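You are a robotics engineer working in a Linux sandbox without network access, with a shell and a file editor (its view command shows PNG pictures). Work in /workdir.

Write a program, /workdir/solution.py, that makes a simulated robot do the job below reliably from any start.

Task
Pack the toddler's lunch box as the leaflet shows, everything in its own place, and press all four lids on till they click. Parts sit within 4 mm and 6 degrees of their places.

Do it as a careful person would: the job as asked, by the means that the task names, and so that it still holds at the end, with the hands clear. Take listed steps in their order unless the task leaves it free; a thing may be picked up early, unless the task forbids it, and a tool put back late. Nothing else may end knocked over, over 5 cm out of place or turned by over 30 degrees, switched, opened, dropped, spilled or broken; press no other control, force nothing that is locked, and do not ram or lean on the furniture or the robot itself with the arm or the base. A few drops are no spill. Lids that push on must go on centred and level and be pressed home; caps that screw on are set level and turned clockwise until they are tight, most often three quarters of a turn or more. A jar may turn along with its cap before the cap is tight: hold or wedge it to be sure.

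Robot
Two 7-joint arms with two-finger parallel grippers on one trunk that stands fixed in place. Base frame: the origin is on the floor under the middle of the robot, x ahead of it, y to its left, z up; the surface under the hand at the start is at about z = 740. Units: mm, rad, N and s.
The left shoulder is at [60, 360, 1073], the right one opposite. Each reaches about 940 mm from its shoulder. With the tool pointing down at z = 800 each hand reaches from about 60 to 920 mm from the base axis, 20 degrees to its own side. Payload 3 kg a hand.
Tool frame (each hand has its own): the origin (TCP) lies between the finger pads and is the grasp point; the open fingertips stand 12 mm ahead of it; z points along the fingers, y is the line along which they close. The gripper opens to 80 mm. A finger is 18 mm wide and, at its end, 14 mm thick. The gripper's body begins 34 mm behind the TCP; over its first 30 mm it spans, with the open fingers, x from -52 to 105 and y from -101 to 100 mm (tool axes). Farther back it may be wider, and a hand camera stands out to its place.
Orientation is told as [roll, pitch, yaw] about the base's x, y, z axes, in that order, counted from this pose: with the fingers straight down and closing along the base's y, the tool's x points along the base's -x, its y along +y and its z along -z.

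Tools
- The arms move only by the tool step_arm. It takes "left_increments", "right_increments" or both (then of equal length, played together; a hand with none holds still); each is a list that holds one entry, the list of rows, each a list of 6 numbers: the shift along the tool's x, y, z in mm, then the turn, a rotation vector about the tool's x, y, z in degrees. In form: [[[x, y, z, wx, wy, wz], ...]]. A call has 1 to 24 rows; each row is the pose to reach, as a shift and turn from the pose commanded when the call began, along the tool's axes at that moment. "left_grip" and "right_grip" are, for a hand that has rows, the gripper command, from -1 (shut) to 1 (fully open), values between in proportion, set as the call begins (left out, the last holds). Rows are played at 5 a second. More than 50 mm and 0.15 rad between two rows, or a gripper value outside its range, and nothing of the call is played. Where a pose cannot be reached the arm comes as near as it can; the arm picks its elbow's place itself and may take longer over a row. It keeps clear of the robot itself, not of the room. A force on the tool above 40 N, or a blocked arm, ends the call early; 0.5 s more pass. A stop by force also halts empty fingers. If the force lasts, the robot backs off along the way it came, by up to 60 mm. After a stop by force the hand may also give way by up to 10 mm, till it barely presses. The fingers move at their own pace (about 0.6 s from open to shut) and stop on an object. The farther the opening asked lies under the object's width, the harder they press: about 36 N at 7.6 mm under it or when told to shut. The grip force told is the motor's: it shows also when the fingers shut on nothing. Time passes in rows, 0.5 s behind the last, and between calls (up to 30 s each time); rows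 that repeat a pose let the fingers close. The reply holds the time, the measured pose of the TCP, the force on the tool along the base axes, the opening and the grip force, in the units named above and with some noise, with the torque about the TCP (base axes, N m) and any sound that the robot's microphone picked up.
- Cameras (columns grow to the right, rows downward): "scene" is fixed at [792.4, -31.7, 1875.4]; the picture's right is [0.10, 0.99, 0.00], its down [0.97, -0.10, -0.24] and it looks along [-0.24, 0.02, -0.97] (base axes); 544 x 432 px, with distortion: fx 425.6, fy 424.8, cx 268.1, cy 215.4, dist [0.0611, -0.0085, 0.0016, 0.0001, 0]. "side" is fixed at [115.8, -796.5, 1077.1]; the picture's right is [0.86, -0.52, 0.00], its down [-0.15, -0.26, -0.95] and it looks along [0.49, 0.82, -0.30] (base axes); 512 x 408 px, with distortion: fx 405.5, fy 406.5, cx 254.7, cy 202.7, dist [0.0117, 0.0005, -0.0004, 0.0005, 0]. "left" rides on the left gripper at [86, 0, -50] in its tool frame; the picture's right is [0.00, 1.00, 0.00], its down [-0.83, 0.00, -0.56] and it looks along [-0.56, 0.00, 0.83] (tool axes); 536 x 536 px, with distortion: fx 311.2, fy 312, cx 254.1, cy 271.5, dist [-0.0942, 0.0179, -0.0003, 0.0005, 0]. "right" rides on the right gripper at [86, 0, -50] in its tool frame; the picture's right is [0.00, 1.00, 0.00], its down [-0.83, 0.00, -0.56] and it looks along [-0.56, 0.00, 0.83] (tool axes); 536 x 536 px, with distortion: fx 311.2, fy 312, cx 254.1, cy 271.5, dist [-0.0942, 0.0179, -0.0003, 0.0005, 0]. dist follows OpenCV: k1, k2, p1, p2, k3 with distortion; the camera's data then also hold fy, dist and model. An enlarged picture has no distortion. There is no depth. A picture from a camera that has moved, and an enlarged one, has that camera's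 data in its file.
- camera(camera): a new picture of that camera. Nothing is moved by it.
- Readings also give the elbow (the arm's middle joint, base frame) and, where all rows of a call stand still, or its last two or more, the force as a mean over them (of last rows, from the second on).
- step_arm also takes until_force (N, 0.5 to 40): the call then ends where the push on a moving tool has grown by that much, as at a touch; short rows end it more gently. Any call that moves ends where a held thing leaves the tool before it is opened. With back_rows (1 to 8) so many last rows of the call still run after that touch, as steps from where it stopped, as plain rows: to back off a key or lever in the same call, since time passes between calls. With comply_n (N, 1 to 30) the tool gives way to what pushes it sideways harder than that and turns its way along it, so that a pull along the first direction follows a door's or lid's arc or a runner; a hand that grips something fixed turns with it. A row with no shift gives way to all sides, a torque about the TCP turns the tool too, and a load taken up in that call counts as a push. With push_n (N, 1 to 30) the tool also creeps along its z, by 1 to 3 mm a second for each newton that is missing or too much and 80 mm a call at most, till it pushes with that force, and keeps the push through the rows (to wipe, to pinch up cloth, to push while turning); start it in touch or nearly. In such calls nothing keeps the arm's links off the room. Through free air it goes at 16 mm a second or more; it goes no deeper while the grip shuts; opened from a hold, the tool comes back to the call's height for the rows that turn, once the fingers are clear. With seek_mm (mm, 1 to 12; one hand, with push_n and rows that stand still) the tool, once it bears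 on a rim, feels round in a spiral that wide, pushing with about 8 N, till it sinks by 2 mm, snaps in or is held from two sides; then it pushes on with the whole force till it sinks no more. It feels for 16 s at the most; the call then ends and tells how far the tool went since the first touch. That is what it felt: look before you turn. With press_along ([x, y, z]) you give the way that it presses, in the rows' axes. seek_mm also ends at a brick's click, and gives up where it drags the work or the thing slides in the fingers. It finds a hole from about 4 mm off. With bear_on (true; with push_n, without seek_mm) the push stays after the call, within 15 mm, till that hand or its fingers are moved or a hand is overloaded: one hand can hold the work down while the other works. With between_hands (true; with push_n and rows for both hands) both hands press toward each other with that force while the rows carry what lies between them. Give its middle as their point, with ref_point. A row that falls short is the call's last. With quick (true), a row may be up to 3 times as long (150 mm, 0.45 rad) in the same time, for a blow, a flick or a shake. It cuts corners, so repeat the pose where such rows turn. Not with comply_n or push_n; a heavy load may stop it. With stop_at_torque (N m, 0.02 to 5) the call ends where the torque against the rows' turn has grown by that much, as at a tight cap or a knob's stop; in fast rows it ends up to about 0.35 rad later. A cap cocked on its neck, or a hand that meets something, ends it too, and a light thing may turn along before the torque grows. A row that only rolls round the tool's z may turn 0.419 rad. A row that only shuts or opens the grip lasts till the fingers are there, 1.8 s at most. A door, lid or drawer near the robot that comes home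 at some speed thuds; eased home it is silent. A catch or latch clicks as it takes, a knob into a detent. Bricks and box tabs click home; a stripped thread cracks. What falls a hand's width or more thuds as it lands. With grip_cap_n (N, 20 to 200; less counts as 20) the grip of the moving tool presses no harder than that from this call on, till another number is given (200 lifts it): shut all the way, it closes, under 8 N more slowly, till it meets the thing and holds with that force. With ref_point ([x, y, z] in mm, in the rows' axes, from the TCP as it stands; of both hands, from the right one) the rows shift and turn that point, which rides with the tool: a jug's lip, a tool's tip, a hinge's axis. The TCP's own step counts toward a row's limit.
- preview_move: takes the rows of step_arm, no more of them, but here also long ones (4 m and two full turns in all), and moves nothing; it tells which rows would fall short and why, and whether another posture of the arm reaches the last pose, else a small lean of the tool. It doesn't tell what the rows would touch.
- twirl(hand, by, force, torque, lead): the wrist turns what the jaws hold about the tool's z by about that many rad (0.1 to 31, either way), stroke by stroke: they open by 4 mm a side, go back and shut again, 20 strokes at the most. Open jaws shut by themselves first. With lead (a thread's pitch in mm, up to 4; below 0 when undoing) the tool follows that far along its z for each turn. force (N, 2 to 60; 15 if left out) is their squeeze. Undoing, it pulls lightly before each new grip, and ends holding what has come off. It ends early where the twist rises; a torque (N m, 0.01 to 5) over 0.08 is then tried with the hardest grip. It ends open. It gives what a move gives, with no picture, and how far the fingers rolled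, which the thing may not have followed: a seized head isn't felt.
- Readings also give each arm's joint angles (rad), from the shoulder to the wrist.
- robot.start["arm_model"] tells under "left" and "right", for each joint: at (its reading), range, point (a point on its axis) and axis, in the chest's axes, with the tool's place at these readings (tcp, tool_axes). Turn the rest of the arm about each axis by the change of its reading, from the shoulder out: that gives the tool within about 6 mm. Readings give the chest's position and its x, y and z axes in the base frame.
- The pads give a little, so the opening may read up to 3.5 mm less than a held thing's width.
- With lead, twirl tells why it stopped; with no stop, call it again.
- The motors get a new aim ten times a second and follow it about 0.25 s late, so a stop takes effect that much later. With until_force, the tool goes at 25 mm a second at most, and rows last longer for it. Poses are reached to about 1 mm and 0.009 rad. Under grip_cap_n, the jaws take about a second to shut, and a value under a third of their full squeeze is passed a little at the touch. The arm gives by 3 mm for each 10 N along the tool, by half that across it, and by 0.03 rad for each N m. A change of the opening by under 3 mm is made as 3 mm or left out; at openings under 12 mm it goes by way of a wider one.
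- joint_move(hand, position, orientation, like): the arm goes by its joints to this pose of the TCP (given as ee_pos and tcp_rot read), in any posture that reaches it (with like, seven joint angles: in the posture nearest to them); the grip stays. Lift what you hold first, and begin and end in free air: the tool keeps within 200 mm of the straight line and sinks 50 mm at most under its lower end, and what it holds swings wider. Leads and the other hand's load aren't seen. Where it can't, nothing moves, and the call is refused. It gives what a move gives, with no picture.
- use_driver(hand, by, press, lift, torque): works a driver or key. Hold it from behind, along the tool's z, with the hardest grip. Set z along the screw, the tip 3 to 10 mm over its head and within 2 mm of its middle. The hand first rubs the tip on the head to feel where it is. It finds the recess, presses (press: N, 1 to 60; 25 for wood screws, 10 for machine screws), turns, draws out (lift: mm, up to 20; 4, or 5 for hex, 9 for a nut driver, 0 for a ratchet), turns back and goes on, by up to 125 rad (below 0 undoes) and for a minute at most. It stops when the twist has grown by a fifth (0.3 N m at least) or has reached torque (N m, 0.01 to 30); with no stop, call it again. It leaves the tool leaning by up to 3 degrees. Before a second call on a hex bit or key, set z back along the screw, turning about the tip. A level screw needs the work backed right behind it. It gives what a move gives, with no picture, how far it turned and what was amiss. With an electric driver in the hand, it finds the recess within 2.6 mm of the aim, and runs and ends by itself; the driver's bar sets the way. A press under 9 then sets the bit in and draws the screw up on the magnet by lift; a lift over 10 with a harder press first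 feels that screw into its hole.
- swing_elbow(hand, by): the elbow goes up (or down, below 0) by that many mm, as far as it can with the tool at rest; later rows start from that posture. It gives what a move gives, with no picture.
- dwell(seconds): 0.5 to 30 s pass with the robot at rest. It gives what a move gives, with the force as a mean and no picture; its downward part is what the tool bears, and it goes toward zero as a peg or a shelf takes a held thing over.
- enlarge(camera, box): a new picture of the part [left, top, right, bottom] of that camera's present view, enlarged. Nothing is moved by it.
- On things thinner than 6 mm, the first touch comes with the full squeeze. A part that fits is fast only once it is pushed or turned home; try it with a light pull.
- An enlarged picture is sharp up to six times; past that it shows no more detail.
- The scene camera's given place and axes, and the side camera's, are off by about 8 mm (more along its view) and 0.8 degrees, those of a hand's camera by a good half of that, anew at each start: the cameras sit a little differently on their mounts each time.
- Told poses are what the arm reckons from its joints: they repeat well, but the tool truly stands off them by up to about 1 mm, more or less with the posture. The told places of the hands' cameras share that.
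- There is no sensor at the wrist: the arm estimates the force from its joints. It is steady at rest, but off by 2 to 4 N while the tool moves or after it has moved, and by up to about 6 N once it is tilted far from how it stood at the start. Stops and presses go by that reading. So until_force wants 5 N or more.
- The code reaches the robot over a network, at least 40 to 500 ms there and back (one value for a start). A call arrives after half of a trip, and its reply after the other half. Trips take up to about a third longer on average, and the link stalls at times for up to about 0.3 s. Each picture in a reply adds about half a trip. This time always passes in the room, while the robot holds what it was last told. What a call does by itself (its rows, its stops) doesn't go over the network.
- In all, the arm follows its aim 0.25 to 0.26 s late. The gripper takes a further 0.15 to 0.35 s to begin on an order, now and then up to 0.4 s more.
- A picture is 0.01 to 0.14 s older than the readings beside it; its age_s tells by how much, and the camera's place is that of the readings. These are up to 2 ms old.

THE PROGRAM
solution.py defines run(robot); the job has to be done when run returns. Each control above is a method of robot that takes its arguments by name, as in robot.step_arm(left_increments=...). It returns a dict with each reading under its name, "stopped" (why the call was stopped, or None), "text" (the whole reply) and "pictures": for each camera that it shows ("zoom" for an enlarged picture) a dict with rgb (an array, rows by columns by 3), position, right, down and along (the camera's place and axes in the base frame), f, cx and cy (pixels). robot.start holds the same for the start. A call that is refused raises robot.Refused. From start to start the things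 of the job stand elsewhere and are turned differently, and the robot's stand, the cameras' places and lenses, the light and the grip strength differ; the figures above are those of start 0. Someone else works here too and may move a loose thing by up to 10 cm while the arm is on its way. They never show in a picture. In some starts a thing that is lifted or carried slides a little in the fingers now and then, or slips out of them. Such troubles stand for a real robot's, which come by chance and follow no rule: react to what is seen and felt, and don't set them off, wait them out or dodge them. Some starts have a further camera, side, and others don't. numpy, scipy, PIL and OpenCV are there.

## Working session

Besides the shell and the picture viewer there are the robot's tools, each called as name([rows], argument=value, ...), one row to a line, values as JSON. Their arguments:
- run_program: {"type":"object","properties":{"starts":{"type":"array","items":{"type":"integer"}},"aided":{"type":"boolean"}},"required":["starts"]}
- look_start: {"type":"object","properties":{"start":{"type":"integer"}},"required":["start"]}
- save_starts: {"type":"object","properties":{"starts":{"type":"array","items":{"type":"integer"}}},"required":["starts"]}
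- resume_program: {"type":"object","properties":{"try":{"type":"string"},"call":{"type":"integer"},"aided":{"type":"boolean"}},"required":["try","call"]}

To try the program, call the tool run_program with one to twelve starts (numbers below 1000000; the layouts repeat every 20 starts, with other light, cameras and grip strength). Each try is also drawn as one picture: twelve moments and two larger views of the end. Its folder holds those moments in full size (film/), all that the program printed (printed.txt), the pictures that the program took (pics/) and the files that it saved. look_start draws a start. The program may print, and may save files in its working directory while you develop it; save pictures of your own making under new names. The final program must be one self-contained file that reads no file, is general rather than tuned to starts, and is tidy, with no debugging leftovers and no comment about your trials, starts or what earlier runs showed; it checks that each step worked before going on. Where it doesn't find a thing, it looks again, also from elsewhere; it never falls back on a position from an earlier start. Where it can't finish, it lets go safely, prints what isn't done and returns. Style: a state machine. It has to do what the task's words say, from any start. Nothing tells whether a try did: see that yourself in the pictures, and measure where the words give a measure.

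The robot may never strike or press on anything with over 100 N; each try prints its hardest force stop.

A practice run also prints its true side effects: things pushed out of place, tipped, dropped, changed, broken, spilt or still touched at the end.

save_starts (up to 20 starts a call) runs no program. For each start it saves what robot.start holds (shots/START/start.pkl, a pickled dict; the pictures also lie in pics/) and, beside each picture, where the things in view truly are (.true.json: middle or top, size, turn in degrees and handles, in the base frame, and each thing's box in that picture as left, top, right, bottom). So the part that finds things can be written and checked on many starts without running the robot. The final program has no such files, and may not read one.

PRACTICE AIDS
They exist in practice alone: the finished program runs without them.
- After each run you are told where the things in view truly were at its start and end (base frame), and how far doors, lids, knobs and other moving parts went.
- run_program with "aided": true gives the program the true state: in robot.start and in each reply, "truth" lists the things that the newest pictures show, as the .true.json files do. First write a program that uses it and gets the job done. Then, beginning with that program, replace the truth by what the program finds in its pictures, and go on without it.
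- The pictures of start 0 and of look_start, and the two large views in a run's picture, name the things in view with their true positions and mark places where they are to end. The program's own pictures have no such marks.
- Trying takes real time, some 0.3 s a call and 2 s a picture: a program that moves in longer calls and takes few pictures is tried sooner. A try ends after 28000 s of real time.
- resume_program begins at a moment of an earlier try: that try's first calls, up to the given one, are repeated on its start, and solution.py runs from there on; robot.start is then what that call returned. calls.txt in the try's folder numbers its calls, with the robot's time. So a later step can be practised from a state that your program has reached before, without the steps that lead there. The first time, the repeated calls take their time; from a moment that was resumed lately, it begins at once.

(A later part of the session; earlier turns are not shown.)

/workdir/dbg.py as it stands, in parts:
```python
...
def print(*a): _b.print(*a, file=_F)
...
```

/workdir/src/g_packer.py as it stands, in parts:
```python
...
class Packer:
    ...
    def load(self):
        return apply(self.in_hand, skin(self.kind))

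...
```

run_program(starts=[400,401,402,403,404,405,406,407,408,409], aided=false)

```text
start 400: the program ran to its end; ended at 806 s after 455 calls; force stops 0; side effects: none; picture: runs/066_start400/film.png
truly, at the start (base frame, mm): lunch box middle [645.0, 50.0, 768.0], turned -90.0 degrees; long divider middle [792.0, 333.0, 764.0], turned -90.0 degrees; short divider middle [720.0, 332.0, 764.0], turned -90.0 degrees; short divider middle [756.0, 332.0, 764.0], turned -90.0 degrees; purple snack pot middle [623.0, -435.0, 759.0], turned -27.0 degrees; green snack pot middle [502.0, -125.0, 759.0], turned -134.0 degrees; orange snack pot middle [596.0, -131.0, 759.0], turned 84.0 degrees; sandwich square middle [634.0, 326.0, 761.0], turned 79.0 degrees; rice cake middle [474.0, 323.0, 748.0], turned 4.0 degrees; sandwich square middle [820.0, 151.0, 751.0], turned -89.0 degrees; rice cake middle [937.0, 374.0, 748.0], turned -171.0 degrees; mini muffin middle [636.0, 508.0, 765.0], turned 100.0 degrees; ice pack middle [828.0, 42.0, 763.0], turned 57.0 degrees; chunky spoon middle [485.0, 190.0, 748.0], turned -11.0 degrees; chunky fork middle [498.0, 59.0, 748.0], turned 54.0 degrees; snack pot lid middle [518.0, -432.0, 745.0], turned -78.0 degrees
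truly, at the end (base frame, mm): lunch box middle [651.0, 51.0, 768.0], turned -90.0 degrees; long divider middle [634.0, 65.0, 762.0], turned -90.0 degrees; short divider middle [634.0, 100.0, 762.0], turned 0.0 degrees; short divider middle [634.0, 31.0, 762.0], turned 0.0 degrees; purple snack pot middle [668.0, 134.0, 763.0], turned 32.0 degrees; green snack pot middle [668.0, 67.0, 763.0], turned -134.0 degrees; orange snack pot middle [668.0, -3.0, 763.0], turned 85.0 degrees; sandwich square middle [600.0, 135.0, 755.0], turned 0.0 degrees; rice cake middle [600.0, -3.0, 752.0], turned 18.0 degrees; sandwich square middle [600.0, 135.0, 777.0], turned -90.0 degrees; rice cake middle [600.0, -4.0, 768.0], turned -37.0 degrees; mini muffin middle [602.0, 66.0, 764.0], turned 174.0 degrees; ice pack middle [633.0, -51.0, 767.0], turned 180.0 degrees; chunky spoon middle [718.0, 109.0, 752.0], turned -90.0 degrees; chunky fork middle [718.0, -9.0, 752.0], turned -90.0 degrees; snack pot lid middle [668.0, 67.0, 781.0], turned -33.0 degrees
The lunch box is packed and shut.

start 401: the program ran to its end; ended at 913 s after 459 calls; force stops 0; side effects: none; picture: runs/066_start401/film.png
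truly, at the start (base frame, mm): lunch box middle [695.0, -50.0, 768.0], turned -90.0 degrees; long divider middle [867.0, 199.0, 764.0], turned -106.0 degrees; short divider middle [798.0, 219.0, 764.0], turned -106.0 degrees; short divider middle [832.0, 209.0, 764.0], turned -106.0 degrees; purple snack pot middle [539.0, -540.0, 759.0], turned -179.0 degrees; green snack pot middle [834.0, -196.0, 759.0], turned 104.0 degrees; orange snack pot middle [663.0, -268.0, 759.0], turned 121.0 degrees; sandwich square middle [712.0, 427.0, 751.0], turned 60.0 degrees; rice cake middle [565.0, 125.0, 758.0], turned 150.0 degrees; sandwich square middle [589.0, 378.0, 758.0], turned -144.0 degrees; rice cake middle [578.0, 242.0, 758.0], turned -120.0 degrees; mini muffin middle [655.0, 239.0, 770.0], turned -88.0 degrees; ice pack middle [855.0, 24.0, 763.0], turned 176.0 degrees; chunky spoon middle [538.0, 13.0, 748.0], turned 91.0 degrees; chunky fork middle [542.0, -130.0, 748.0], turned 132.0 degrees; snack pot lid middle [546.0, -259.0, 745.0], turned -91.0 degrees
truly, at the end (base frame, mm): lunch box middle [700.0, -52.0, 768.0], turned -90.0 degrees; long divider middle [682.0, -37.0, 762.0], turned -90.0 degrees; short divider middle [682.0, -71.0, 762.0], turned 0.0 degrees; short divider middle [682.0, -2.0, 762.0], turned 0.0 degrees; purple snack pot middle [717.0, 32.0, 763.0], turned -133.0 degrees; green snack pot middle [717.0, -35.0, 763.0], turned 149.0 degrees; orange snack pot middle [715.0, -106.0, 763.0], turned 121.0 degrees; sandwich square middle [649.0, 32.0, 755.0], turned 0.0 degrees; rice cake middle [649.0, -107.0, 768.0], turned -158.0 degrees; sandwich square middle [649.0, 33.0, 777.0], turned -180.0 degrees; rice cake middle [649.0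, -105.0, 752.0], turned -91.0 degrees; mini muffin middle [651.0, -38.0, 764.0], turned -62.0 degrees; ice pack middle [683.0, -155.0, 767.0], turned -180.0 degrees; chunky spoon middle [768.0, 6.0, 752.0], turned -90.0 degrees; chunky fork middle [767.0, -109.0, 752.0], turned -90.0 degrees; snack pot lid middle [717.0, -36.0, 782.0], turned -76.0 degrees
pot lid: the right hand was stopped on its way: stopped in row 7 (right hand): the held thing left the tool; the commanded pose is now the measured one
The lunch box is packed and shut.

start 402: the program ran to its end; ended at 780 s after 443 calls; force stops 0; side effects: none; picture: runs/066_start402/film.png
truly, at the start (base frame, mm): lunch box middle [709.0, -116.0, 768.0], turned -83.0 degrees; long divider middle [796.0, 190.0, 764.0], turned -90.0 degrees; short divider middle [724.0, 190.0, 764.0], turned -90.0 degrees; short divider middle [760.0, 190.0, 764.0], turned -90.0 degrees; purple snack pot middle [581.0, -411.0, 759.0], turned 105.0 degrees; green snack pot middle [559.0, -571.0, 759.0], turned -133.0 degrees; orange snack pot middle [592.0, -299.0, 759.0], turned -82.0 degrees; sandwich square middle [632.0, 90.0, 759.0], turned 160.0 degrees; rice cake middle [437.0, 232.0, 748.0], turned -138.0 degrees; sandwich square middle [657.0, 365.0, 757.0], turned -98.0 degrees; rice cake middle [873.0, 170.0, 748.0], turned -147.0 degrees; mini muffin middle [530.0, 170.0, 770.0], turned -127.0 degrees; ice pack middle [782.0, 63.0, 763.0], turned 179.0 degrees; chunky spoon middle [527.0, -114.0, 748.0], turned 139.0 degrees; chunky fork middle [507.0, -206.0, 748.0], turned 16.0 degrees; snack pot lid middle [496.0, -288.0, 745.0], turned 75.0 degrees
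truly, at the end (base frame, mm): lunch box middle [716.0, -116.0, 768.0], turned -83.0 degrees; long divider middle [696.0, -104.0, 762.0], turned -83.0 degrees; short divider middle [701.0, -138.0, 762.0], turned 7.0 degrees; short divider middle [692.0, -69.0, 762.0], turned 7.0 degrees; purple snack pot middle [721.0, -30.0, 763.0], turned 126.0 degrees; green snack pot middle [729.0, -99.0, 763.0], turned -81.0 degrees; orange snack pot middle [737.0, -167.0, 763.0], turned -40.0 degrees; sandwich square middle [655.0, -39.0, 777.0], turned -173.0 degrees; rice cake middle [672.0, -177.0, 752.0], turned 94.0 degrees; sandwich square middle [655.0, -38.0, 755.0], turned -82.0 degrees; rice cake middle [672.0, -175.0, 768.0], turned -95.0 degrees; mini muffin middle [663.0, -107.0, 764.0], turned -75.0 degrees; ice pack middle [711.0, -220.0, 767.0], turned -173.0 degrees; chunky spoon middle [775.0, -48.0, 752.0], turned -84.0 degrees; chunky fork middle [789.0, -166.0, 752.0], turned -83.0 degrees; snack pot lid middle [721.0, -30.0, 781.0], turned 90.0 degrees
orange pot: it did not come up with the hand
The lunch box is packed and shut.

start 403: the program ran to its end; ended at 954 s after 465 calls; force stops 0; side effects: none; picture: runs/066_start403/film.png
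truly, at the start (base frame, mm): lunch box middle [645.0, -50.0, 768.0], turned -90.0 degrees; long divider middle [845.0, 220.0, 764.0], turned -89.0 degrees; short divider middle [773.0, 218.0, 764.0], turned -89.0 degrees; short divider middle [809.0, 219.0, 764.0], turned -89.0 degrees; purple snack pot middle [508.0, -258.0, 759.0], turned -78.0 degrees; green snack pot middle [560.0, -378.0, 759.0], turned -61.0 degrees; orange snack pot middle [597.0, -272.0, 759.0], turned -96.0 degrees; sandwich square middle [605.0, 449.0, 751.0], turned 128.0 degrees; rice cake middle [490.0, 172.0, 754.0], turned 69.0 degrees; sandwich square middle [488.0, 99.0, 756.0], turned -172.0 degrees; rice cake middle [593.0, 257.0, 758.0], turned 103.0 degrees; mini muffin middle [472.0, 272.0, 762.0], turned 46.0 degrees; ice pack middle [825.0, 58.0, 763.0], turned -2.0 degrees; chunky spoon middle [482.0, -19.0, 748.0], turned -40.0 degrees; chunky fork middle [513.0, -134.0, 748.0], turned -85.0 degrees; snack pot lid middle [818.0, -101.0, 745.0], turned -143.0 degrees
truly, at the end (base frame, mm): lunch box middle [649.0, -50.0, 768.0], turned -90.0 degrees; long divider middle [631.0, -36.0, 762.0], turned -90.0 degrees; short divider middle [632.0, -70.0, 762.0], turned 0.0 degrees; short divider middle [631.0, -1.0, 762.0], turned 0.0 degrees; purple snack pot middle [663.0, 33.0, 763.0], turned -63.0 degrees; green snack pot middle [664.0, -36.0, 763.0], turned -30.0 degrees; orange snack pot middle [665.0, -105.0, 763.0], turned -90.0 degrees; sandwich square middle [597.0, 33.0, 755.0], turned 91.0 degrees; rice cake middle [597.0, -105.0, 768.0], turned -164.0 degrees; sandwich square middle [596.0, 33.0, 777.0], turned -90.0 degrees; rice cake middle [599.0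, -105.0, 752.0], turned 14.0 degrees; mini muffin middle [598.0, -36.0, 764.0], turned -2.0 degrees; ice pack middle [631.0, -153.0, 767.0], turned 0.0 degrees; chunky spoon middle [716.0, 9.0, 752.0], turned -90.0 degrees; chunky fork middle [715.0, -108.0, 752.0], turned -90.0 degrees; snack pot lid middle [663.0, 33.0, 782.0], turned 127.0 degrees
orange pot: it is not under the hand
The lunch box is packed and shut.

start 404: the program ran to its end; ended at 974 s after 454 calls; force stops 0; side effects: none; picture: runs/066_start404/film.png
truly, at the start (base frame, mm): lunch box middle [644.0, 8.0, 768.0], turned -94.0 degrees; long divider middle [791.0, 269.0, 764.0], turned -93.0 degrees; short divider middle [719.0, 273.0, 764.0], turned -93.0 degrees; short divider middle [755.0, 271.0, 764.0], turned -93.0 degrees; purple snack pot middle [604.0, -299.0, 759.0], turned 125.0 degrees; green snack pot middle [614.0, -403.0, 759.0], turned -75.0 degrees; orange snack pot middle [573.0, -190.0, 759.0], turned 66.0 degrees; sandwich square middle [497.0, 367.0, 760.0], turned -69.0 degrees; rice cake middle [596.0, 237.0, 758.0], turned -46.0 degrees; sandwich square middle [481.0, 250.0, 756.0], turned -66.0 degrees; rice cake middle [689.0, 455.0, 748.0], turned -180.0 degrees; mini muffin middle [895.0, 303.0, 760.0], turned 145.0 degrees; ice pack middle [830.0, 32.0, 763.0], turned -66.0 degrees; chunky spoon middle [466.0, 90.0, 748.0], turned -95.0 degrees; chunky fork middle [504.0, -35.0, 748.0], turned -82.0 degrees; snack pot lid middle [480.0, -173.0, 745.0], turned 179.0 degrees
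truly, at the end (base frame, mm): lunch box middle [654.0, 11.0, 768.0], turned -94.0 degrees; long divider middle [638.0, 26.0, 762.0], turned -94.0 degrees; short divider middle [635.0, -7.0, 762.0], turned -4.0 degrees; short divider middle [640.0, 61.0, 762.0], turned -4.0 degrees; purple snack pot middle [677.0, 94.0, 763.0], turned 165.0 degrees; green snack pot middle [670.0, 24.0, 763.0], turned -49.0 degrees; orange snack pot middle [665.0, -44.0, 763.0], turned 77.0 degrees; sandwich square middle [609.0, 98.0, 777.0], turned 176.0 degrees; rice cake middle [598.0, -40.0, 752.0], turned -6.0 degrees; sandwich square middle [609.0, 98.0, 755.0], turned 175.0 degrees; rice cake middle [599.0, -40.0, 768.0], turned -137.0 degrees; mini muffin middle [604.0, 29.0, 764.0], turned 141.0 degrees; ice pack middle [629.0, -90.0, 767.0], turned -4.0 degrees; chunky spoon middle [725.0, 65.0, 752.0], turned -94.0 degrees; chunky fork middle [716.0, -53.0, 752.0], turned -94.0 degrees; snack pot lid middle [671.0, 24.0, 782.0], turned 179.0 degrees
sandwich: the left hand was stopped on its way: stopped in row 11 (left hand): the held thing left the tool; the commanded pose is now the measured one
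The lunch box is packed and shut.

start 405: the program ran to its end; ended at 740 s after 422 calls; force stops 0; side effects: none; picture: runs/066_start405/film.png
truly, at the start (base frame, mm): lunch box middle [645.0, 0.0, 768.0], turned -90.0 degrees; long divider middle [802.0, 223.0, 764.0], turned -87.0 degrees; short divider middle [730.0, 220.0, 764.0], turned -87.0 degrees; short divider middle [766.0, 222.0, 764.0], turned -87.0 degrees; purple snack pot middle [639.0, -207.0, 759.0], turned -45.0 degrees; green snack pot middle [571.0, -376.0, 759.0], turned -4.0 degrees; orange snack pot middle [560.0, -285.0, 759.0], turned -171.0 degrees; sandwich square middle [866.0, 373.0, 751.0], turned -168.0 degrees; rice cake middle [629.0, 423.0, 753.0], turned -22.0 degrees; sandwich square middle [469.0, 189.0, 751.0], turned -28.0 degrees; rice cake middle [475.0, 313.0, 748.0], turned -77.0 degrees; mini muffin middle [598.0, 520.0, 760.0], turned -150.0 degrees; ice pack middle [816.0, -33.0, 763.0], turned -142.0 degrees; chunky spoon middle [484.0, 64.0, 748.0], turned -111.0 degrees; chunky fork middle [491.0, -49.0, 748.0], turned -142.0 degrees; snack pot lid middle [553.0, -179.0, 745.0], turned 166.0 degrees
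truly, at the end (base frame, mm): lunch box middle [651.0, 1.0, 768.0], turned -90.0 degrees; long divider middle [633.0, 16.0, 762.0], turned -90.0 degrees; short divider middle [633.0, -19.0, 762.0], turned 0.0 degrees; short divider middle [634.0, 50.0, 762.0], turned 0.0 degrees; purple snack pot middle [667.0, 86.0, 763.0], turned -30.0 degrees; green snack pot middle [667.0, 16.0, 763.0], turned 26.0 degrees; orange snack pot middle [667.0, -51.0, 763.0], turned -156.0 degrees; sandwich square middle [600.0, 85.0, 777.0], turned 180.0 degrees; rice cake middle [601.0, -54.0, 768.0], turned 32.0 degrees; sandwich square middle [600.0, 85.0, 755.0], turned -90.0 degrees; rice cake middle [599.0, -54.0, 752.0], turned -78.0 degrees; mini muffin middle [600.0, 17.0, 764.0], turned -150.0 degrees; ice pack middle [632.0, -102.0, 767.0], turned 180.0 degrees; chunky spoon middle [717.0, 61.0, 752.0], turned -91.0 degrees; chunky fork middle [717.0, -57.0, 752.0], turned -90.0 degrees; snack pot lid middle [667.0, 16.0, 781.0], turned -180.0 degrees
The lunch box is packed and shut.

start 406: the program ran to its end; ended at 1053 s after 458 calls; force stops 0; side effects: none; picture: runs/066_start406/film.png
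truly, at the start (base frame, mm): lunch box middle [684.0, 46.0, 768.0], turned -90.0 degrees; long divider middle [839.0, 342.0, 764.0], turned -88.0 degrees; short divider middle [767.0, 340.0, 764.0], turned -88.0 degrees; short divider middle [803.0, 341.0, 764.0], turned -88.0 degrees; purple snack pot middle [641.0, -229.0, 759.0], turned -92.0 degrees; green snack pot middle [645.0, -339.0, 759.0], turned 130.0 degrees; orange snack pot middle [717.0, -123.0, 759.0], turned -83.0 degrees; sandwich square middle [641.0, 541.0, 751.0], turned 122.0 degrees; rice cake middle [564.0, 285.0, 758.0], turned 170.0 degrees; sandwich square middle [789.0, 211.0, 751.0], turned 97.0 degrees; rice cake middle [853.0, 78.0, 748.0], turned 104.0 degrees; mini muffin middle [670.0, 187.0, 763.0], turned 171.0 degrees; ice pack middle [847.0, -35.0, 763.0], turned -140.0 degrees; chunky spoon middle [529.0, 155.0, 748.0], turned -38.0 degrees; chunky fork middle [552.0, -28.0, 748.0], turned -106.0 degrees; snack pot lid middle [642.0, -127.0, 745.0], turned -86.0 degrees
truly, at the end (base frame, mm): lunch box middle [686.0, 47.0, 768.0], turned -90.0 degrees; long divider middle [668.0, 62.0, 762.0], turned -90.0 degrees; short divider middle [669.0, 27.0, 762.0], turned 0.0 degrees; short divider middle [669.0, 96.0, 762.0], turned 0.0 degrees; purple snack pot middle [703.0, 129.0, 763.0], turned -78.0 degrees; green snack pot middle [702.0, 62.0, 763.0], turned 159.0 degrees; orange snack pot middle [702.0, -5.0, 763.0], turned -68.0 degrees; sandwich square middle [635.0, 131.0, 777.0], turned 89.0 degrees; rice cake middle [634.0, -7.0, 752.0], turned 65.0 degrees; sandwich square middle [636.0, 131.0, 755.0], turned 90.0 degrees; rice cake middle [634.0, -7.0,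 768.0], turned -76.0 degrees; mini muffin middle [635.0, 62.0, 764.0], turned -130.0 degrees; ice pack middle [667.0, -56.0, 767.0], turned 180.0 degrees; chunky spoon middle [753.0, 105.0, 752.0], turned -91.0 degrees; chunky fork middle [751.0, -13.0, 752.0], turned -90.0 degrees; snack pot lid middle [704.0, 128.0, 782.0], turned -71.0 degrees
The lunch box is packed and shut.

start 407: the program ran to its end; ended at 833 s after 468 calls; force stops 0; side effects: none; picture: runs/066_start407/film.png
truly, at the start (base frame, mm): lunch box middle [702.0, 32.0, 768.0], turned -87.0 degrees; long divider middle [844.0, 327.0, 764.0], turned -88.0 degrees; short divider middle [772.0, 325.0, 764.0], turned -88.0 degrees; short divider middle [808.0, 326.0, 764.0], turned -88.0 degrees; purple snack pot middle [549.0, -348.0, 759.0], turned -64.0 degrees; green snack pot middle [641.0, -328.0, 759.0], turned -177.0 degrees; orange snack pot middle [650.0, -139.0, 759.0], turned 4.0 degrees; sandwich square middle [518.0, 327.0, 751.0], turned -157.0 degrees; rice cake middle [611.0, 262.0, 758.0], turned -9.0 degrees; sandwich square middle [564.0, 513.0, 751.0], turned -101.0 degrees; rice cake middle [792.0, 491.0, 748.0], turned -72.0 degrees; mini muffin middle [933.0, 300.0, 760.0], turned -94.0 degrees; ice pack middle [853.0, 29.0, 763.0], turned -114.0 degrees; chunky spoon middle [545.0, 108.0, 748.0], turned 119.0 degrees; chunky fork middle [519.0, -43.0, 748.0], turned 109.0 degrees; snack pot lid middle [537.0, -146.0, 745.0], turned 97.0 degrees
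truly, at the end (base frame, mm): lunch box middle [666.0, 31.0, 768.0], turned -88.0 degrees; long divider middle [647.0, 45.0, 762.0], turned -88.0 degrees; short divider middle [646.0, 79.0, 762.0], turned 2.0 degrees; short divider middle [648.0, 10.0, 762.0], turned 2.0 degrees; purple snack pot middle [679.0, 114.0, 763.0], turned -32.0 degrees; green snack pot middle [681.0, 48.0, 763.0], turned -144.0 degrees; orange snack pot middle [684.0, -22.0, 763.0], turned 22.0 degrees; sandwich square middle [611.0, 112.0, 777.0], turned -178.0 degrees; rice cake middle [616.0, -25.0, 752.0], turned 22.0 degrees; sandwich square middle [611.0, 113.0, 755.0], turned -178.0 degrees; rice cake middle [616.0, -25.0, 768.0], turned -71.0 degrees; mini muffin middle [614.0, 45.0, 764.0], turned 58.0 degrees; ice pack middle [652.0, -72.0, 767.0], turned -178.0 degrees; chunky spoon middle [730.0, 94.0, 752.0], turned -87.0 degrees; chunky fork middle [734.0, -25.0, 752.0], turned -88.0 degrees; snack pot lid middle [679.0, 114.0, 781.0], turned 127.0 degrees
sandwich: it did not come up with the hand
The lunch box is packed and shut.

start 408: the program ran to its end; ended at 803 s after 437 calls; force stops 0; side effects: none; picture: runs/066_start408/film.png
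truly, at the start (base frame, mm): lunch box middle [524.0, 64.0, 768.0], turned -87.0 degrees; long divider middle [635.0, 296.0, 764.0], turned -89.0 degrees; short divider middle [563.0, 295.0, 764.0], turned -89.0 degrees; short divider middle [599.0, 296.0, 764.0], turned -89.0 degrees; purple snack pot middle [448.0, -260.0, 759.0], turned -93.0 degrees; green snack pot middle [450.0, -339.0, 759.0], turned -14.0 degrees; orange snack pot middle [462.0, -127.0, 759.0], turned -80.0 degrees; sandwich square middle [396.0, 476.0, 760.0], turned -170.0 degrees; rice cake middle [803.0, 373.0, 748.0], turned -135.0 degrees; sandwich square middle [426.0, 372.0, 761.0], turned -147.0 degrees; rice cake middle [583.0, 519.0, 748.0], turned -2.0 degrees; mini muffin middle [327.0, 277.0, 760.0], turned 101.0 degrees; ice pack middle [663.0, 54.0, 763.0], turned -103.0 degrees; chunky spoon middle [364.0, 117.0, 748.0], turned 88.0 degrees; chunky fork middle [317.0, -16.0, 748.0], turned -85.0 degrees; snack pot lid middle [346.0, -143.0, 745.0], turned -100.0 degrees
truly, at the end (base frame, mm): lunch box middle [526.0, 65.0, 768.0], turned -87.0 degrees; long divider middle [507.0, 79.0, 762.0], turned -87.0 degrees; short divider middle [510.0, 44.0, 762.0], turned 3.0 degrees; short divider middle [506.0, 113.0, 762.0], turned 3.0 degrees; purple snack pot middle [536.0, 149.0, 763.0], turned -59.0 degrees; green snack pot middle [542.0, 82.0, 763.0], turned 35.0 degrees; orange snack pot middle [545.0, 11.0, 763.0], turned -76.0 degrees; sandwich square middle [470.0, 146.0, 777.0], turned -176.0 degrees; rice cake middle [477.0, 9.0, 752.0], turned -102.0 degrees; sandwich square middle [470.0, 145.0, 755.0], turned -176.0 degrees; rice cake middle [478.0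, 9.0, 768.0], turned 2.0 degrees; mini muffin middle [474.0, 77.0, 764.0], turned 150.0 degrees; ice pack middle [514.0, -39.0, 767.0], turned -177.0 degrees; chunky spoon middle [589.0, 127.0, 752.0], turned -87.0 degrees; chunky fork middle [596.0, 11.0, 752.0], turned -87.0 degrees; snack pot lid middle [545.0, 11.0, 782.0], turned -70.0 degrees
The lunch box is packed and shut.

start 409: the program ran to its end; ended at 938 s after 461 calls; force stops 0; side effects: none; picture: runs/066_start409/film.png
truly, at the start (base frame, mm): lunch box middle [594.0, -94.0, 768.0], turned -87.0 degrees; long divider middle [765.0, 179.0, 764.0], turned -66.0 degrees; short divider middle [700.0, 150.0, 764.0], turned -66.0 degrees; short divider middle [732.0, 165.0, 764.0], turned -66.0 degrees; purple snack pot middle [601.0, -426.0, 759.0], turned -51.0 degrees; green snack pot middle [505.0, -567.0, 759.0], turned -164.0 degrees; orange snack pot middle [611.0, -272.0, 759.0], turned 31.0 degrees; sandwich square middle [441.0, 289.0, 758.0], turned -142.0 degrees; rice cake middle [432.0, 193.0, 754.0], turned 151.0 degrees; sandwich square middle [670.0, 349.0, 751.0], turned 34.0 degrees; rice cake middle [570.0, 179.0, 758.0], turned -96.0 degrees; mini muffin middle [469.0, 74.0, 770.0], turned 76.0 degrees; ice pack middle [757.0, -166.0, 763.0], turned 145.0 degrees; chunky spoon middle [440.0, -28.0, 748.0], turned -93.0 degrees; chunky fork middle [465.0, -178.0, 748.0], turned -91.0 degrees; snack pot lid middle [481.0, -296.0, 745.0], turned -76.0 degrees
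truly, at the end (base frame, mm): lunch box middle [596.0, -94.0, 768.0], turned -87.0 degrees; long divider middle [578.0, -81.0, 762.0], turned -87.0 degrees; short divider middle [580.0, -115.0, 762.0], turned -177.0 degrees; short divider middle [577.0, -46.0, 762.0], turned -177.0 degrees; purple snack pot middle [608.0, -9.0, 763.0], turned -18.0 degrees; green snack pot middle [611.0, -78.0, 763.0], turned -101.0 degrees; orange snack pot middle [615.0, -147.0, 763.0], turned 34.0 degrees; sandwich square middle [540.0, -14.0, 777.0], turned -177.0 degrees; rice cake middle [546.0, -151.0, 768.0], turned 9.0 degrees; sandwich square middle [540.0, -13.0, 755.0], turned 3.0 degrees; rice cake middle [548.0, -152.0, 752.0], turned -161.0 degrees; mini muffin middle [544.0, -83.0, 764.0], turned 20.0 degrees; ice pack middle [584.0, -199.0, 767.0], turned 3.0 degrees; chunky spoon middle [660.0, -31.0, 752.0], turned -87.0 degrees; chunky fork middle [666.0, -149.0, 752.0], turned -88.0 degrees; snack pot lid middle [615.0, -147.0, 781.0], turned -76.0 degrees
short divider: it did not come up with the hand
rice cake: it is not under the hand
The lunch box is packed and shut.
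```

```bash
cd /workdir; python ev.py <<'E'
400: box 651 51 768 -90; long 634 65 762 -90; short 634 100 762 0; short 634 31 762 0; purple 668 134 763 32; green 668 67 763 -134; orange 668 -3 763 85; sand 600 135 755 0; rice 600 -3 752 18; sand 600 135 777 -90; rice 600 -4 768 -37; muffin 602 66 764 174; ice 633 -51 767 180; spoon 718 109 752 -90; fork 718 -9 752 -90; lid 668 67 781 -33
401: box 700 -52 768 -90; long 682 -37 762 -90; short 682 -71 762 0; short 682 -2 762 0; purple 717 32 763 -133; green 717 -35 763 149; orange 715 -106 763 121; sand 649 32 755 0; rice 649 -107 768 -158; sand 649 33 777 -180; rice 649 -105 752 -91; muffin 651 -38 764 -62; ice 683 -155 767 -180; spoon 768 6 752 -90; fork 767 -109 752 -90; lid 717 -36 782 -76
402: box 716 -116 768 -83; long 696 -104 762 -83; short 701 -138 762 7; short 692 -69 762 7; purple 721 -30 763 126; green 729 -99 763 -81; orange 737 -167 763 -40; sand 655 -39 777 -173; rice 672 -177 752 94; sand 655 -38 755 -82; rice 672 -175 768 -95; muffin 663 -107 764 -75; ice 711 -220 767 -173; spoon 775 -48 752 -84; fork 789 -166 752 -83; lid 721 -30 781 90
403: box 649 -50 768 -90; long 631 -36 762 -90; short 632 -70 762 0; short 631 -1 762 0; purple 663 33 763 -63; green 664 -36 763 -30; orange 665 -105 763 -90; sand 597 33 755 91; rice 597 -105 768 -164; sand 596 33 777 -90; rice 599 -105 752 14; muffin 598 -36 764 -2; ice 631 -153 767 0; spoon 716 9 752 -90; fork 715 -108 752 -90; lid 663 33 782 127
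404: box 654 11 768 -94; long 638 26 762 -94; short 635 -7 762 -4; short 640 61 762 -4; purple 677 94 763 165; green 670 24 763 -49; orange 665 -44 763 77; sand 609 98 777 176; rice 598 -40 752 -6; sand 609 98 755 175; rice 599 -40 768 -137; muffin 604 29 764 141; ice 629 -90 767 -4; spoon 725 65 752 -94; fork 716 -53 752 -94; lid 671 24 782 179
405: box 651 1 768 -90; long 633 16 762 -90; short 633 -19 762 0; short 634 50 762 0; purple 667 86 763 -30; green 667 16 763 26; orange 667 -51 763 -156; sand 600 85 777 180; rice 601 -54 768 32; sand 600 85 755 -90; rice 599 -54 752 -78; muffin 600 17 764 -150; ice 632 -102 767 180; spoon 717 61 752 -91; fork 717 -57 752 -90; lid 667 16 781 -180
406: box 686 47 768 -90; long 668 62 762 -90; short 669 27 762 0; short 669 96 762 0; purple 703 129 763 -78; green 702 62 763 159; orange 702 -5 763 -68; sand 635 131 777 89; rice 634 -7 752 65; sand 636 131 755 90; rice 634 -7 768 -76; muffin 635 62 764 -130; ice 667 -56 767 180; spoon 753 105 752 -91; fork 751 -13 752 -90; lid 704 128 782 -71
407: box 666 31 768 -88; long 647 45 762 -88; short 646 79 762 2; short 648 10 762 2; purple 679 114 763 -32; green 681 48 763 -144; orange 684 -22 763 22; sand 611 112 777 -178; rice 616 -25 752 22; sand 611 113 755 -178; rice 616 -25 768 -71; muffin 614 45 764 58; ice 652 -72 767 -178; spoon 730 94 752 -87; fork 734 -25 752 -88; lid 679 114 781 127
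408: box 526 65 768 -87; long 507 79 762 -87; short 510 44 762 3; short 506 113 762 3; purple 536 149 763 -59; green 542 82 763 35; orange 545 11 763 -76; sand 470 146 777 -176; rice 477 9 752 -102; sand 470 145 755 -176; rice 478 9 768 2; muffin 474 77 764 150; ice 514 -39 767 -177; spoon 589 127 752 -87; fork 596 11 752 -87; lid 545 11 782 -70
409: box 596 -94 768 -87; long 578 -81 762 -87; short 580 -115 762 -177; short 577 -46 762 -177; purple 608 -9 763 -18; green 611 -78 763 -101; orange 615 -147 763 34; sand 540 -14 777 -177; rice 546 -151 768 9; sand 540 -13 755 3; rice 548 -152 752 -161; muffin 544 -83 764 20; ice 584 -199 767 3; spoon 660 -31 752 -87; fork 666 -149 752 -88; lid 615 -147 781 -76
E
for d in runs/066_*; do echo "== $d"; cat $d/printed.txt | cut -c1-120; done; head -20 runs/066_start400/calls.txt | cut -c1-200; ls runs/066_start400/pics | tail -8
python - <<'E'
import glob
from PIL import Image, ImageDraw
W=Image.new('RGB',(400*5,320*2+330*2))
for i,d in enumerate(sorted(glob.glob('/workdir/runs/066_*'))):
    im=Image.open(d+'/film.png').crop((60,600,580,1000)).resize((400,320)); ImageDraw.Draw(im).text((5,5),d[-3:],fill='red'); W.paste(im,(400*(i%5),320*(i//5)))
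    F=[f for f in sorted(glob.glob(d+'/pics/*.png'))]
    im=Image.open(F[-1]).resize((330,330)); ImageDraw.Draw(im).text((5,5),d[-3:],fill='red'); W.paste(im,(400*(i%5),640+330*(i//5)))
W.save('/workdir/a.png')
E
```

```text
400 15 parts; worst ['muffin 2.5', 'lid 2.2', 'green 2.1'] angle 0
401 15 parts; worst ['green 2.9', 'muffin 2.5', 'lid 2.2'] angle 0
402 15 parts; worst ['spoon 1.6', 'orange 1.6', 'rice 1.4'] angle 1
403 15 parts; worst ['lid 1.7', 'sand 1.6', 'rice 1.6'] angle 1
404 15 parts; worst ['purple 1.9', 'long 1.2', 'rice 0.9'] angle 1
405 15 parts; worst ['orange 2.5', 'rice 1.6', 'purple 1.6'] angle 1
406 15 parts; worst ['lid 3.6', 'orange 2.5', 'purple 2.1'] angle 1
407 15 parts; worst ['spoon 2.0', 'green 2.0', 'muffin 1.3'] angle 1
408 15 parts; worst ['green 2.1', 'fork 1.3', 'rice 1.3'] angle 1
409 15 parts; worst ['short 1.5', 'rice 1.4', 'ice 1.3'] angle 1
== runs/066_start400
The lunch box is packed and shut.
== runs/066_start401
pot lid: the right hand was stopped on its way: stopped in row 7 (right hand): the held thing left the tool; the command
The lunch box is packed and shut.
== runs/066_start402
orange pot: it did not come up with the hand
The lunch box is packed and shut.
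== runs/066_start403
orange pot: it is not under the hand
The lunch box is packed and shut.
== runs/066_start404
sandwich: the left hand was stopped on its way: stopped in row 11 (left hand): the held thing left the tool; the command
The lunch box is packed and shut.
== runs/066_start405
The lunch box is packed and shut.
== runs/066_start406
The lunch box is packed and shut.
== runs/066_start407
sandwich: it did not come up with the hand
The lunch box is packed and shut.
== runs/066_start408
The lunch box is packed and shut.
== runs/066_start409
short divider: it did not come up with the hand
rice cake: it is not under the hand
The lunch box is packed and shut.
1 2.8 s step_arm
2 5.2 s step_arm
3 5.2 s camera
4 9.3 s step_arm
5 9.3 s camera
6 12.4 s step_arm
7 12.4 s camera
8 15.6 s step_arm
9 15.7 s camera
10 18.7 s step_arm
11 18.8 s camera
12 22.2 s step_arm
13 22.2 s camera
14 26.2 s step_arm
15 26.3 s camera
16 30.3 s step_arm
17 30.4 s camera
18 36.6 s step_arm
19 38.8 s step_arm
20 38.8 s camera
482_right.json
482_right.png
484_right.json
484_right.png
491_right.json
491_right.png
501_right.json
501_right.png
```

View /workdir/a.png

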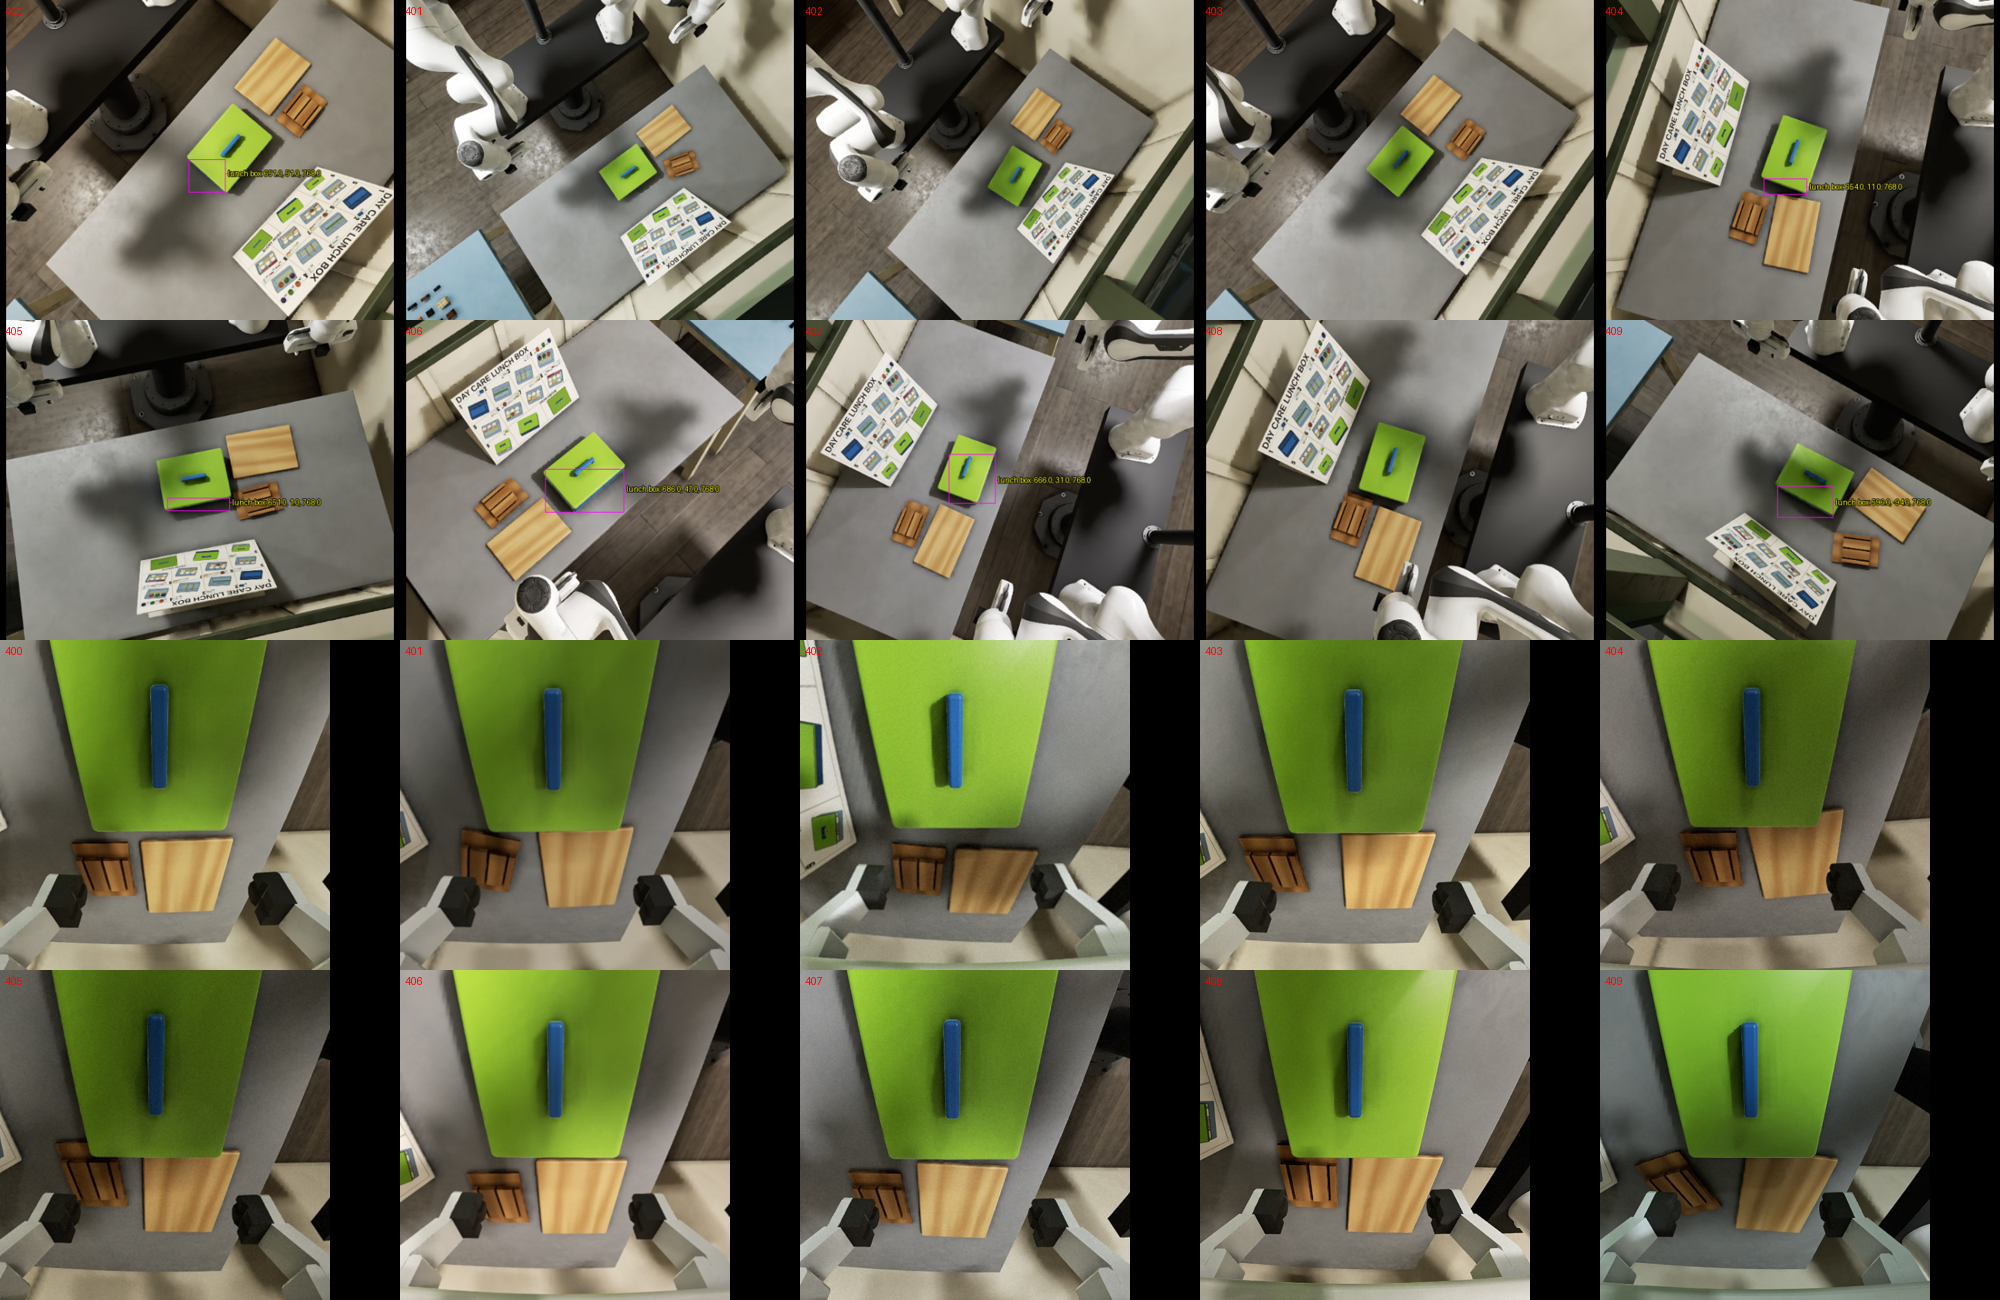

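```bash
cd /workdir; cat > b7.py <<'E'
"""pot and lid offsets through time"""
import sys,glob,pickle,numpy as np
np.set_printoptions(precision=1,suppress=True,linewidth=200)
F,C=15.5,(-54.5,14.5,83.5)
names={'orange snack pot':0,'green snack pot':1,'purple snack pot':2}
rows=[];lids=[]
for run in sys.argv[1:]:
  for d in sorted(glob.glob('/workdir/runs/%s_start*'%run)):
    V=pickle.load(open(d+'/log.pkl','rb'))['views']; hist={}; last={}
    for v in V:
        B=[t for t in v['truth'] if t['name']=='lunch box']
        if not B: continue
        b=np.array(B[0]['centre']); a=np.radians(B[0]['yaw']+90); R=np.array([[np.cos(a),np.sin(a)],[-np.sin(a),np.cos(a)]])
        for t in v['truth']:
            p=R@(np.array(t['centre'][:2])-b[:2])
            if t['name'] in names:
                o=p-(F,C[names[t['name']]])
                if np.linalg.norm(o)<10 and t['centre'][2]<765: hist.setdefault(names[t['name']],[]).append((v['kind'],v['state'],o))
            if t['name']=='snack pot lid' and t['centre'][2]<783:
                i=np.argmin(abs(p[1]-np.array(C))); o=p-(F,C[i])
                if np.linalg.norm(o)<10: last['lid']=(i,o)
    for i,h in hist.items():
        first=[o for k,s,o in h if k and 'pot' in k and k!='pot lid']; mid=[o for k,s,o in h if k=='pot lid']
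        rows.append((d[-12:],i,first[-1] if first else np.zeros(2)*np.nan,mid[-1] if mid else np.zeros(2)*np.nan,h[-1][2]))
    if 'lid' in last and last['lid'][0] in hist: lids.append((last['lid'][1],last['lid'][1]-hist[last['lid'][0]][-1][2]))
A=np.array([[r[2],r[3],r[4]] for r in rows]); n=np.linalg.norm(A,axis=2)
print(len(rows),'pots: mean',np.nanmean(A,0).ravel(),'sd',np.nanstd(A,0).ravel()); print('pct 50/90/97/100',np.nanpercentile(n,[50,90,97,100],axis=0).T)
for i in range(3): print(i,np.nanmean(A[[r[1]==i for r in rows]],0).ravel())
for r in rows:
    if np.linalg.norm(r[4])>2.7: print(r)
L=np.array(lids); print(len(L),'lids mean',L.mean(0).ravel(),'sd',L.std(0).ravel(),np.percentile(np.linalg.norm(L,axis=2),[50,90,100],axis=0).T)
E
python b7.py 057 058 059 060 061 062 065 2>&1 | tail -30
```

```text
174 pots: mean [0.1 0.1 0.5 0.6 0.5 0.6] sd [0.7 0.8 1.  0.9 1.  1. ]
pct 50/90/97/100 [[0.7 1.6 2.  2.5]
 [1.4 2.3 2.9 3.5]
 [1.6 2.3 2.9 3.4]]
0 [0.1 0.4 0.4 0.8 0.4 0.8]
1 [ 0.1 -0.1  0.5  0.6  0.6  0.6]
2 [ 0.1 -0.   0.5  0.3  0.6  0.3]
('059_start243', 1, array([0.5, 0.5]), array([1.5, 2.5]), array([1.5, 2.5]))
('059_start244', 2, array([0.7, 0.8]), array([1.7, 0.9]), array([2.7, 1. ]))
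('060_start256', 0, array([ 0.6, -0.1]), array([1.6, 0.9]), array([2.6, 0.8]))
('060_start256', 1, array([-0.1, -2. ]), array([ 2. , -1.1]), array([ 3. , -1.1]))
('061_start270', 2, array([-0.5,  0.5]), array([0.5, 1.5]), array([2.5, 1.5]))
('062_start272', 2, array([0.5, 1. ]), array([ 1.4, -1. ]), array([ 3.4, -0.1]))
('062_start291', 0, array([ 0.5, -0.2]), array([1.4, 1.8]), array([2.4, 1.8]))
('065_start316', 0, array([0.6, 0.9]), array([2.7, 1.8]), array([2.7, 1.8]))
('065_start323', 1, array([-0.2,  1.2]), array([0.8, 2.2]), array([1.8, 2.2]))
58 lids mean [0.5 0.5 0.1 0. ] sd [0.9 1.1 0.3 0.3] [[1.6 2.2 2.6]
 [0.  1.  1.4]]
```

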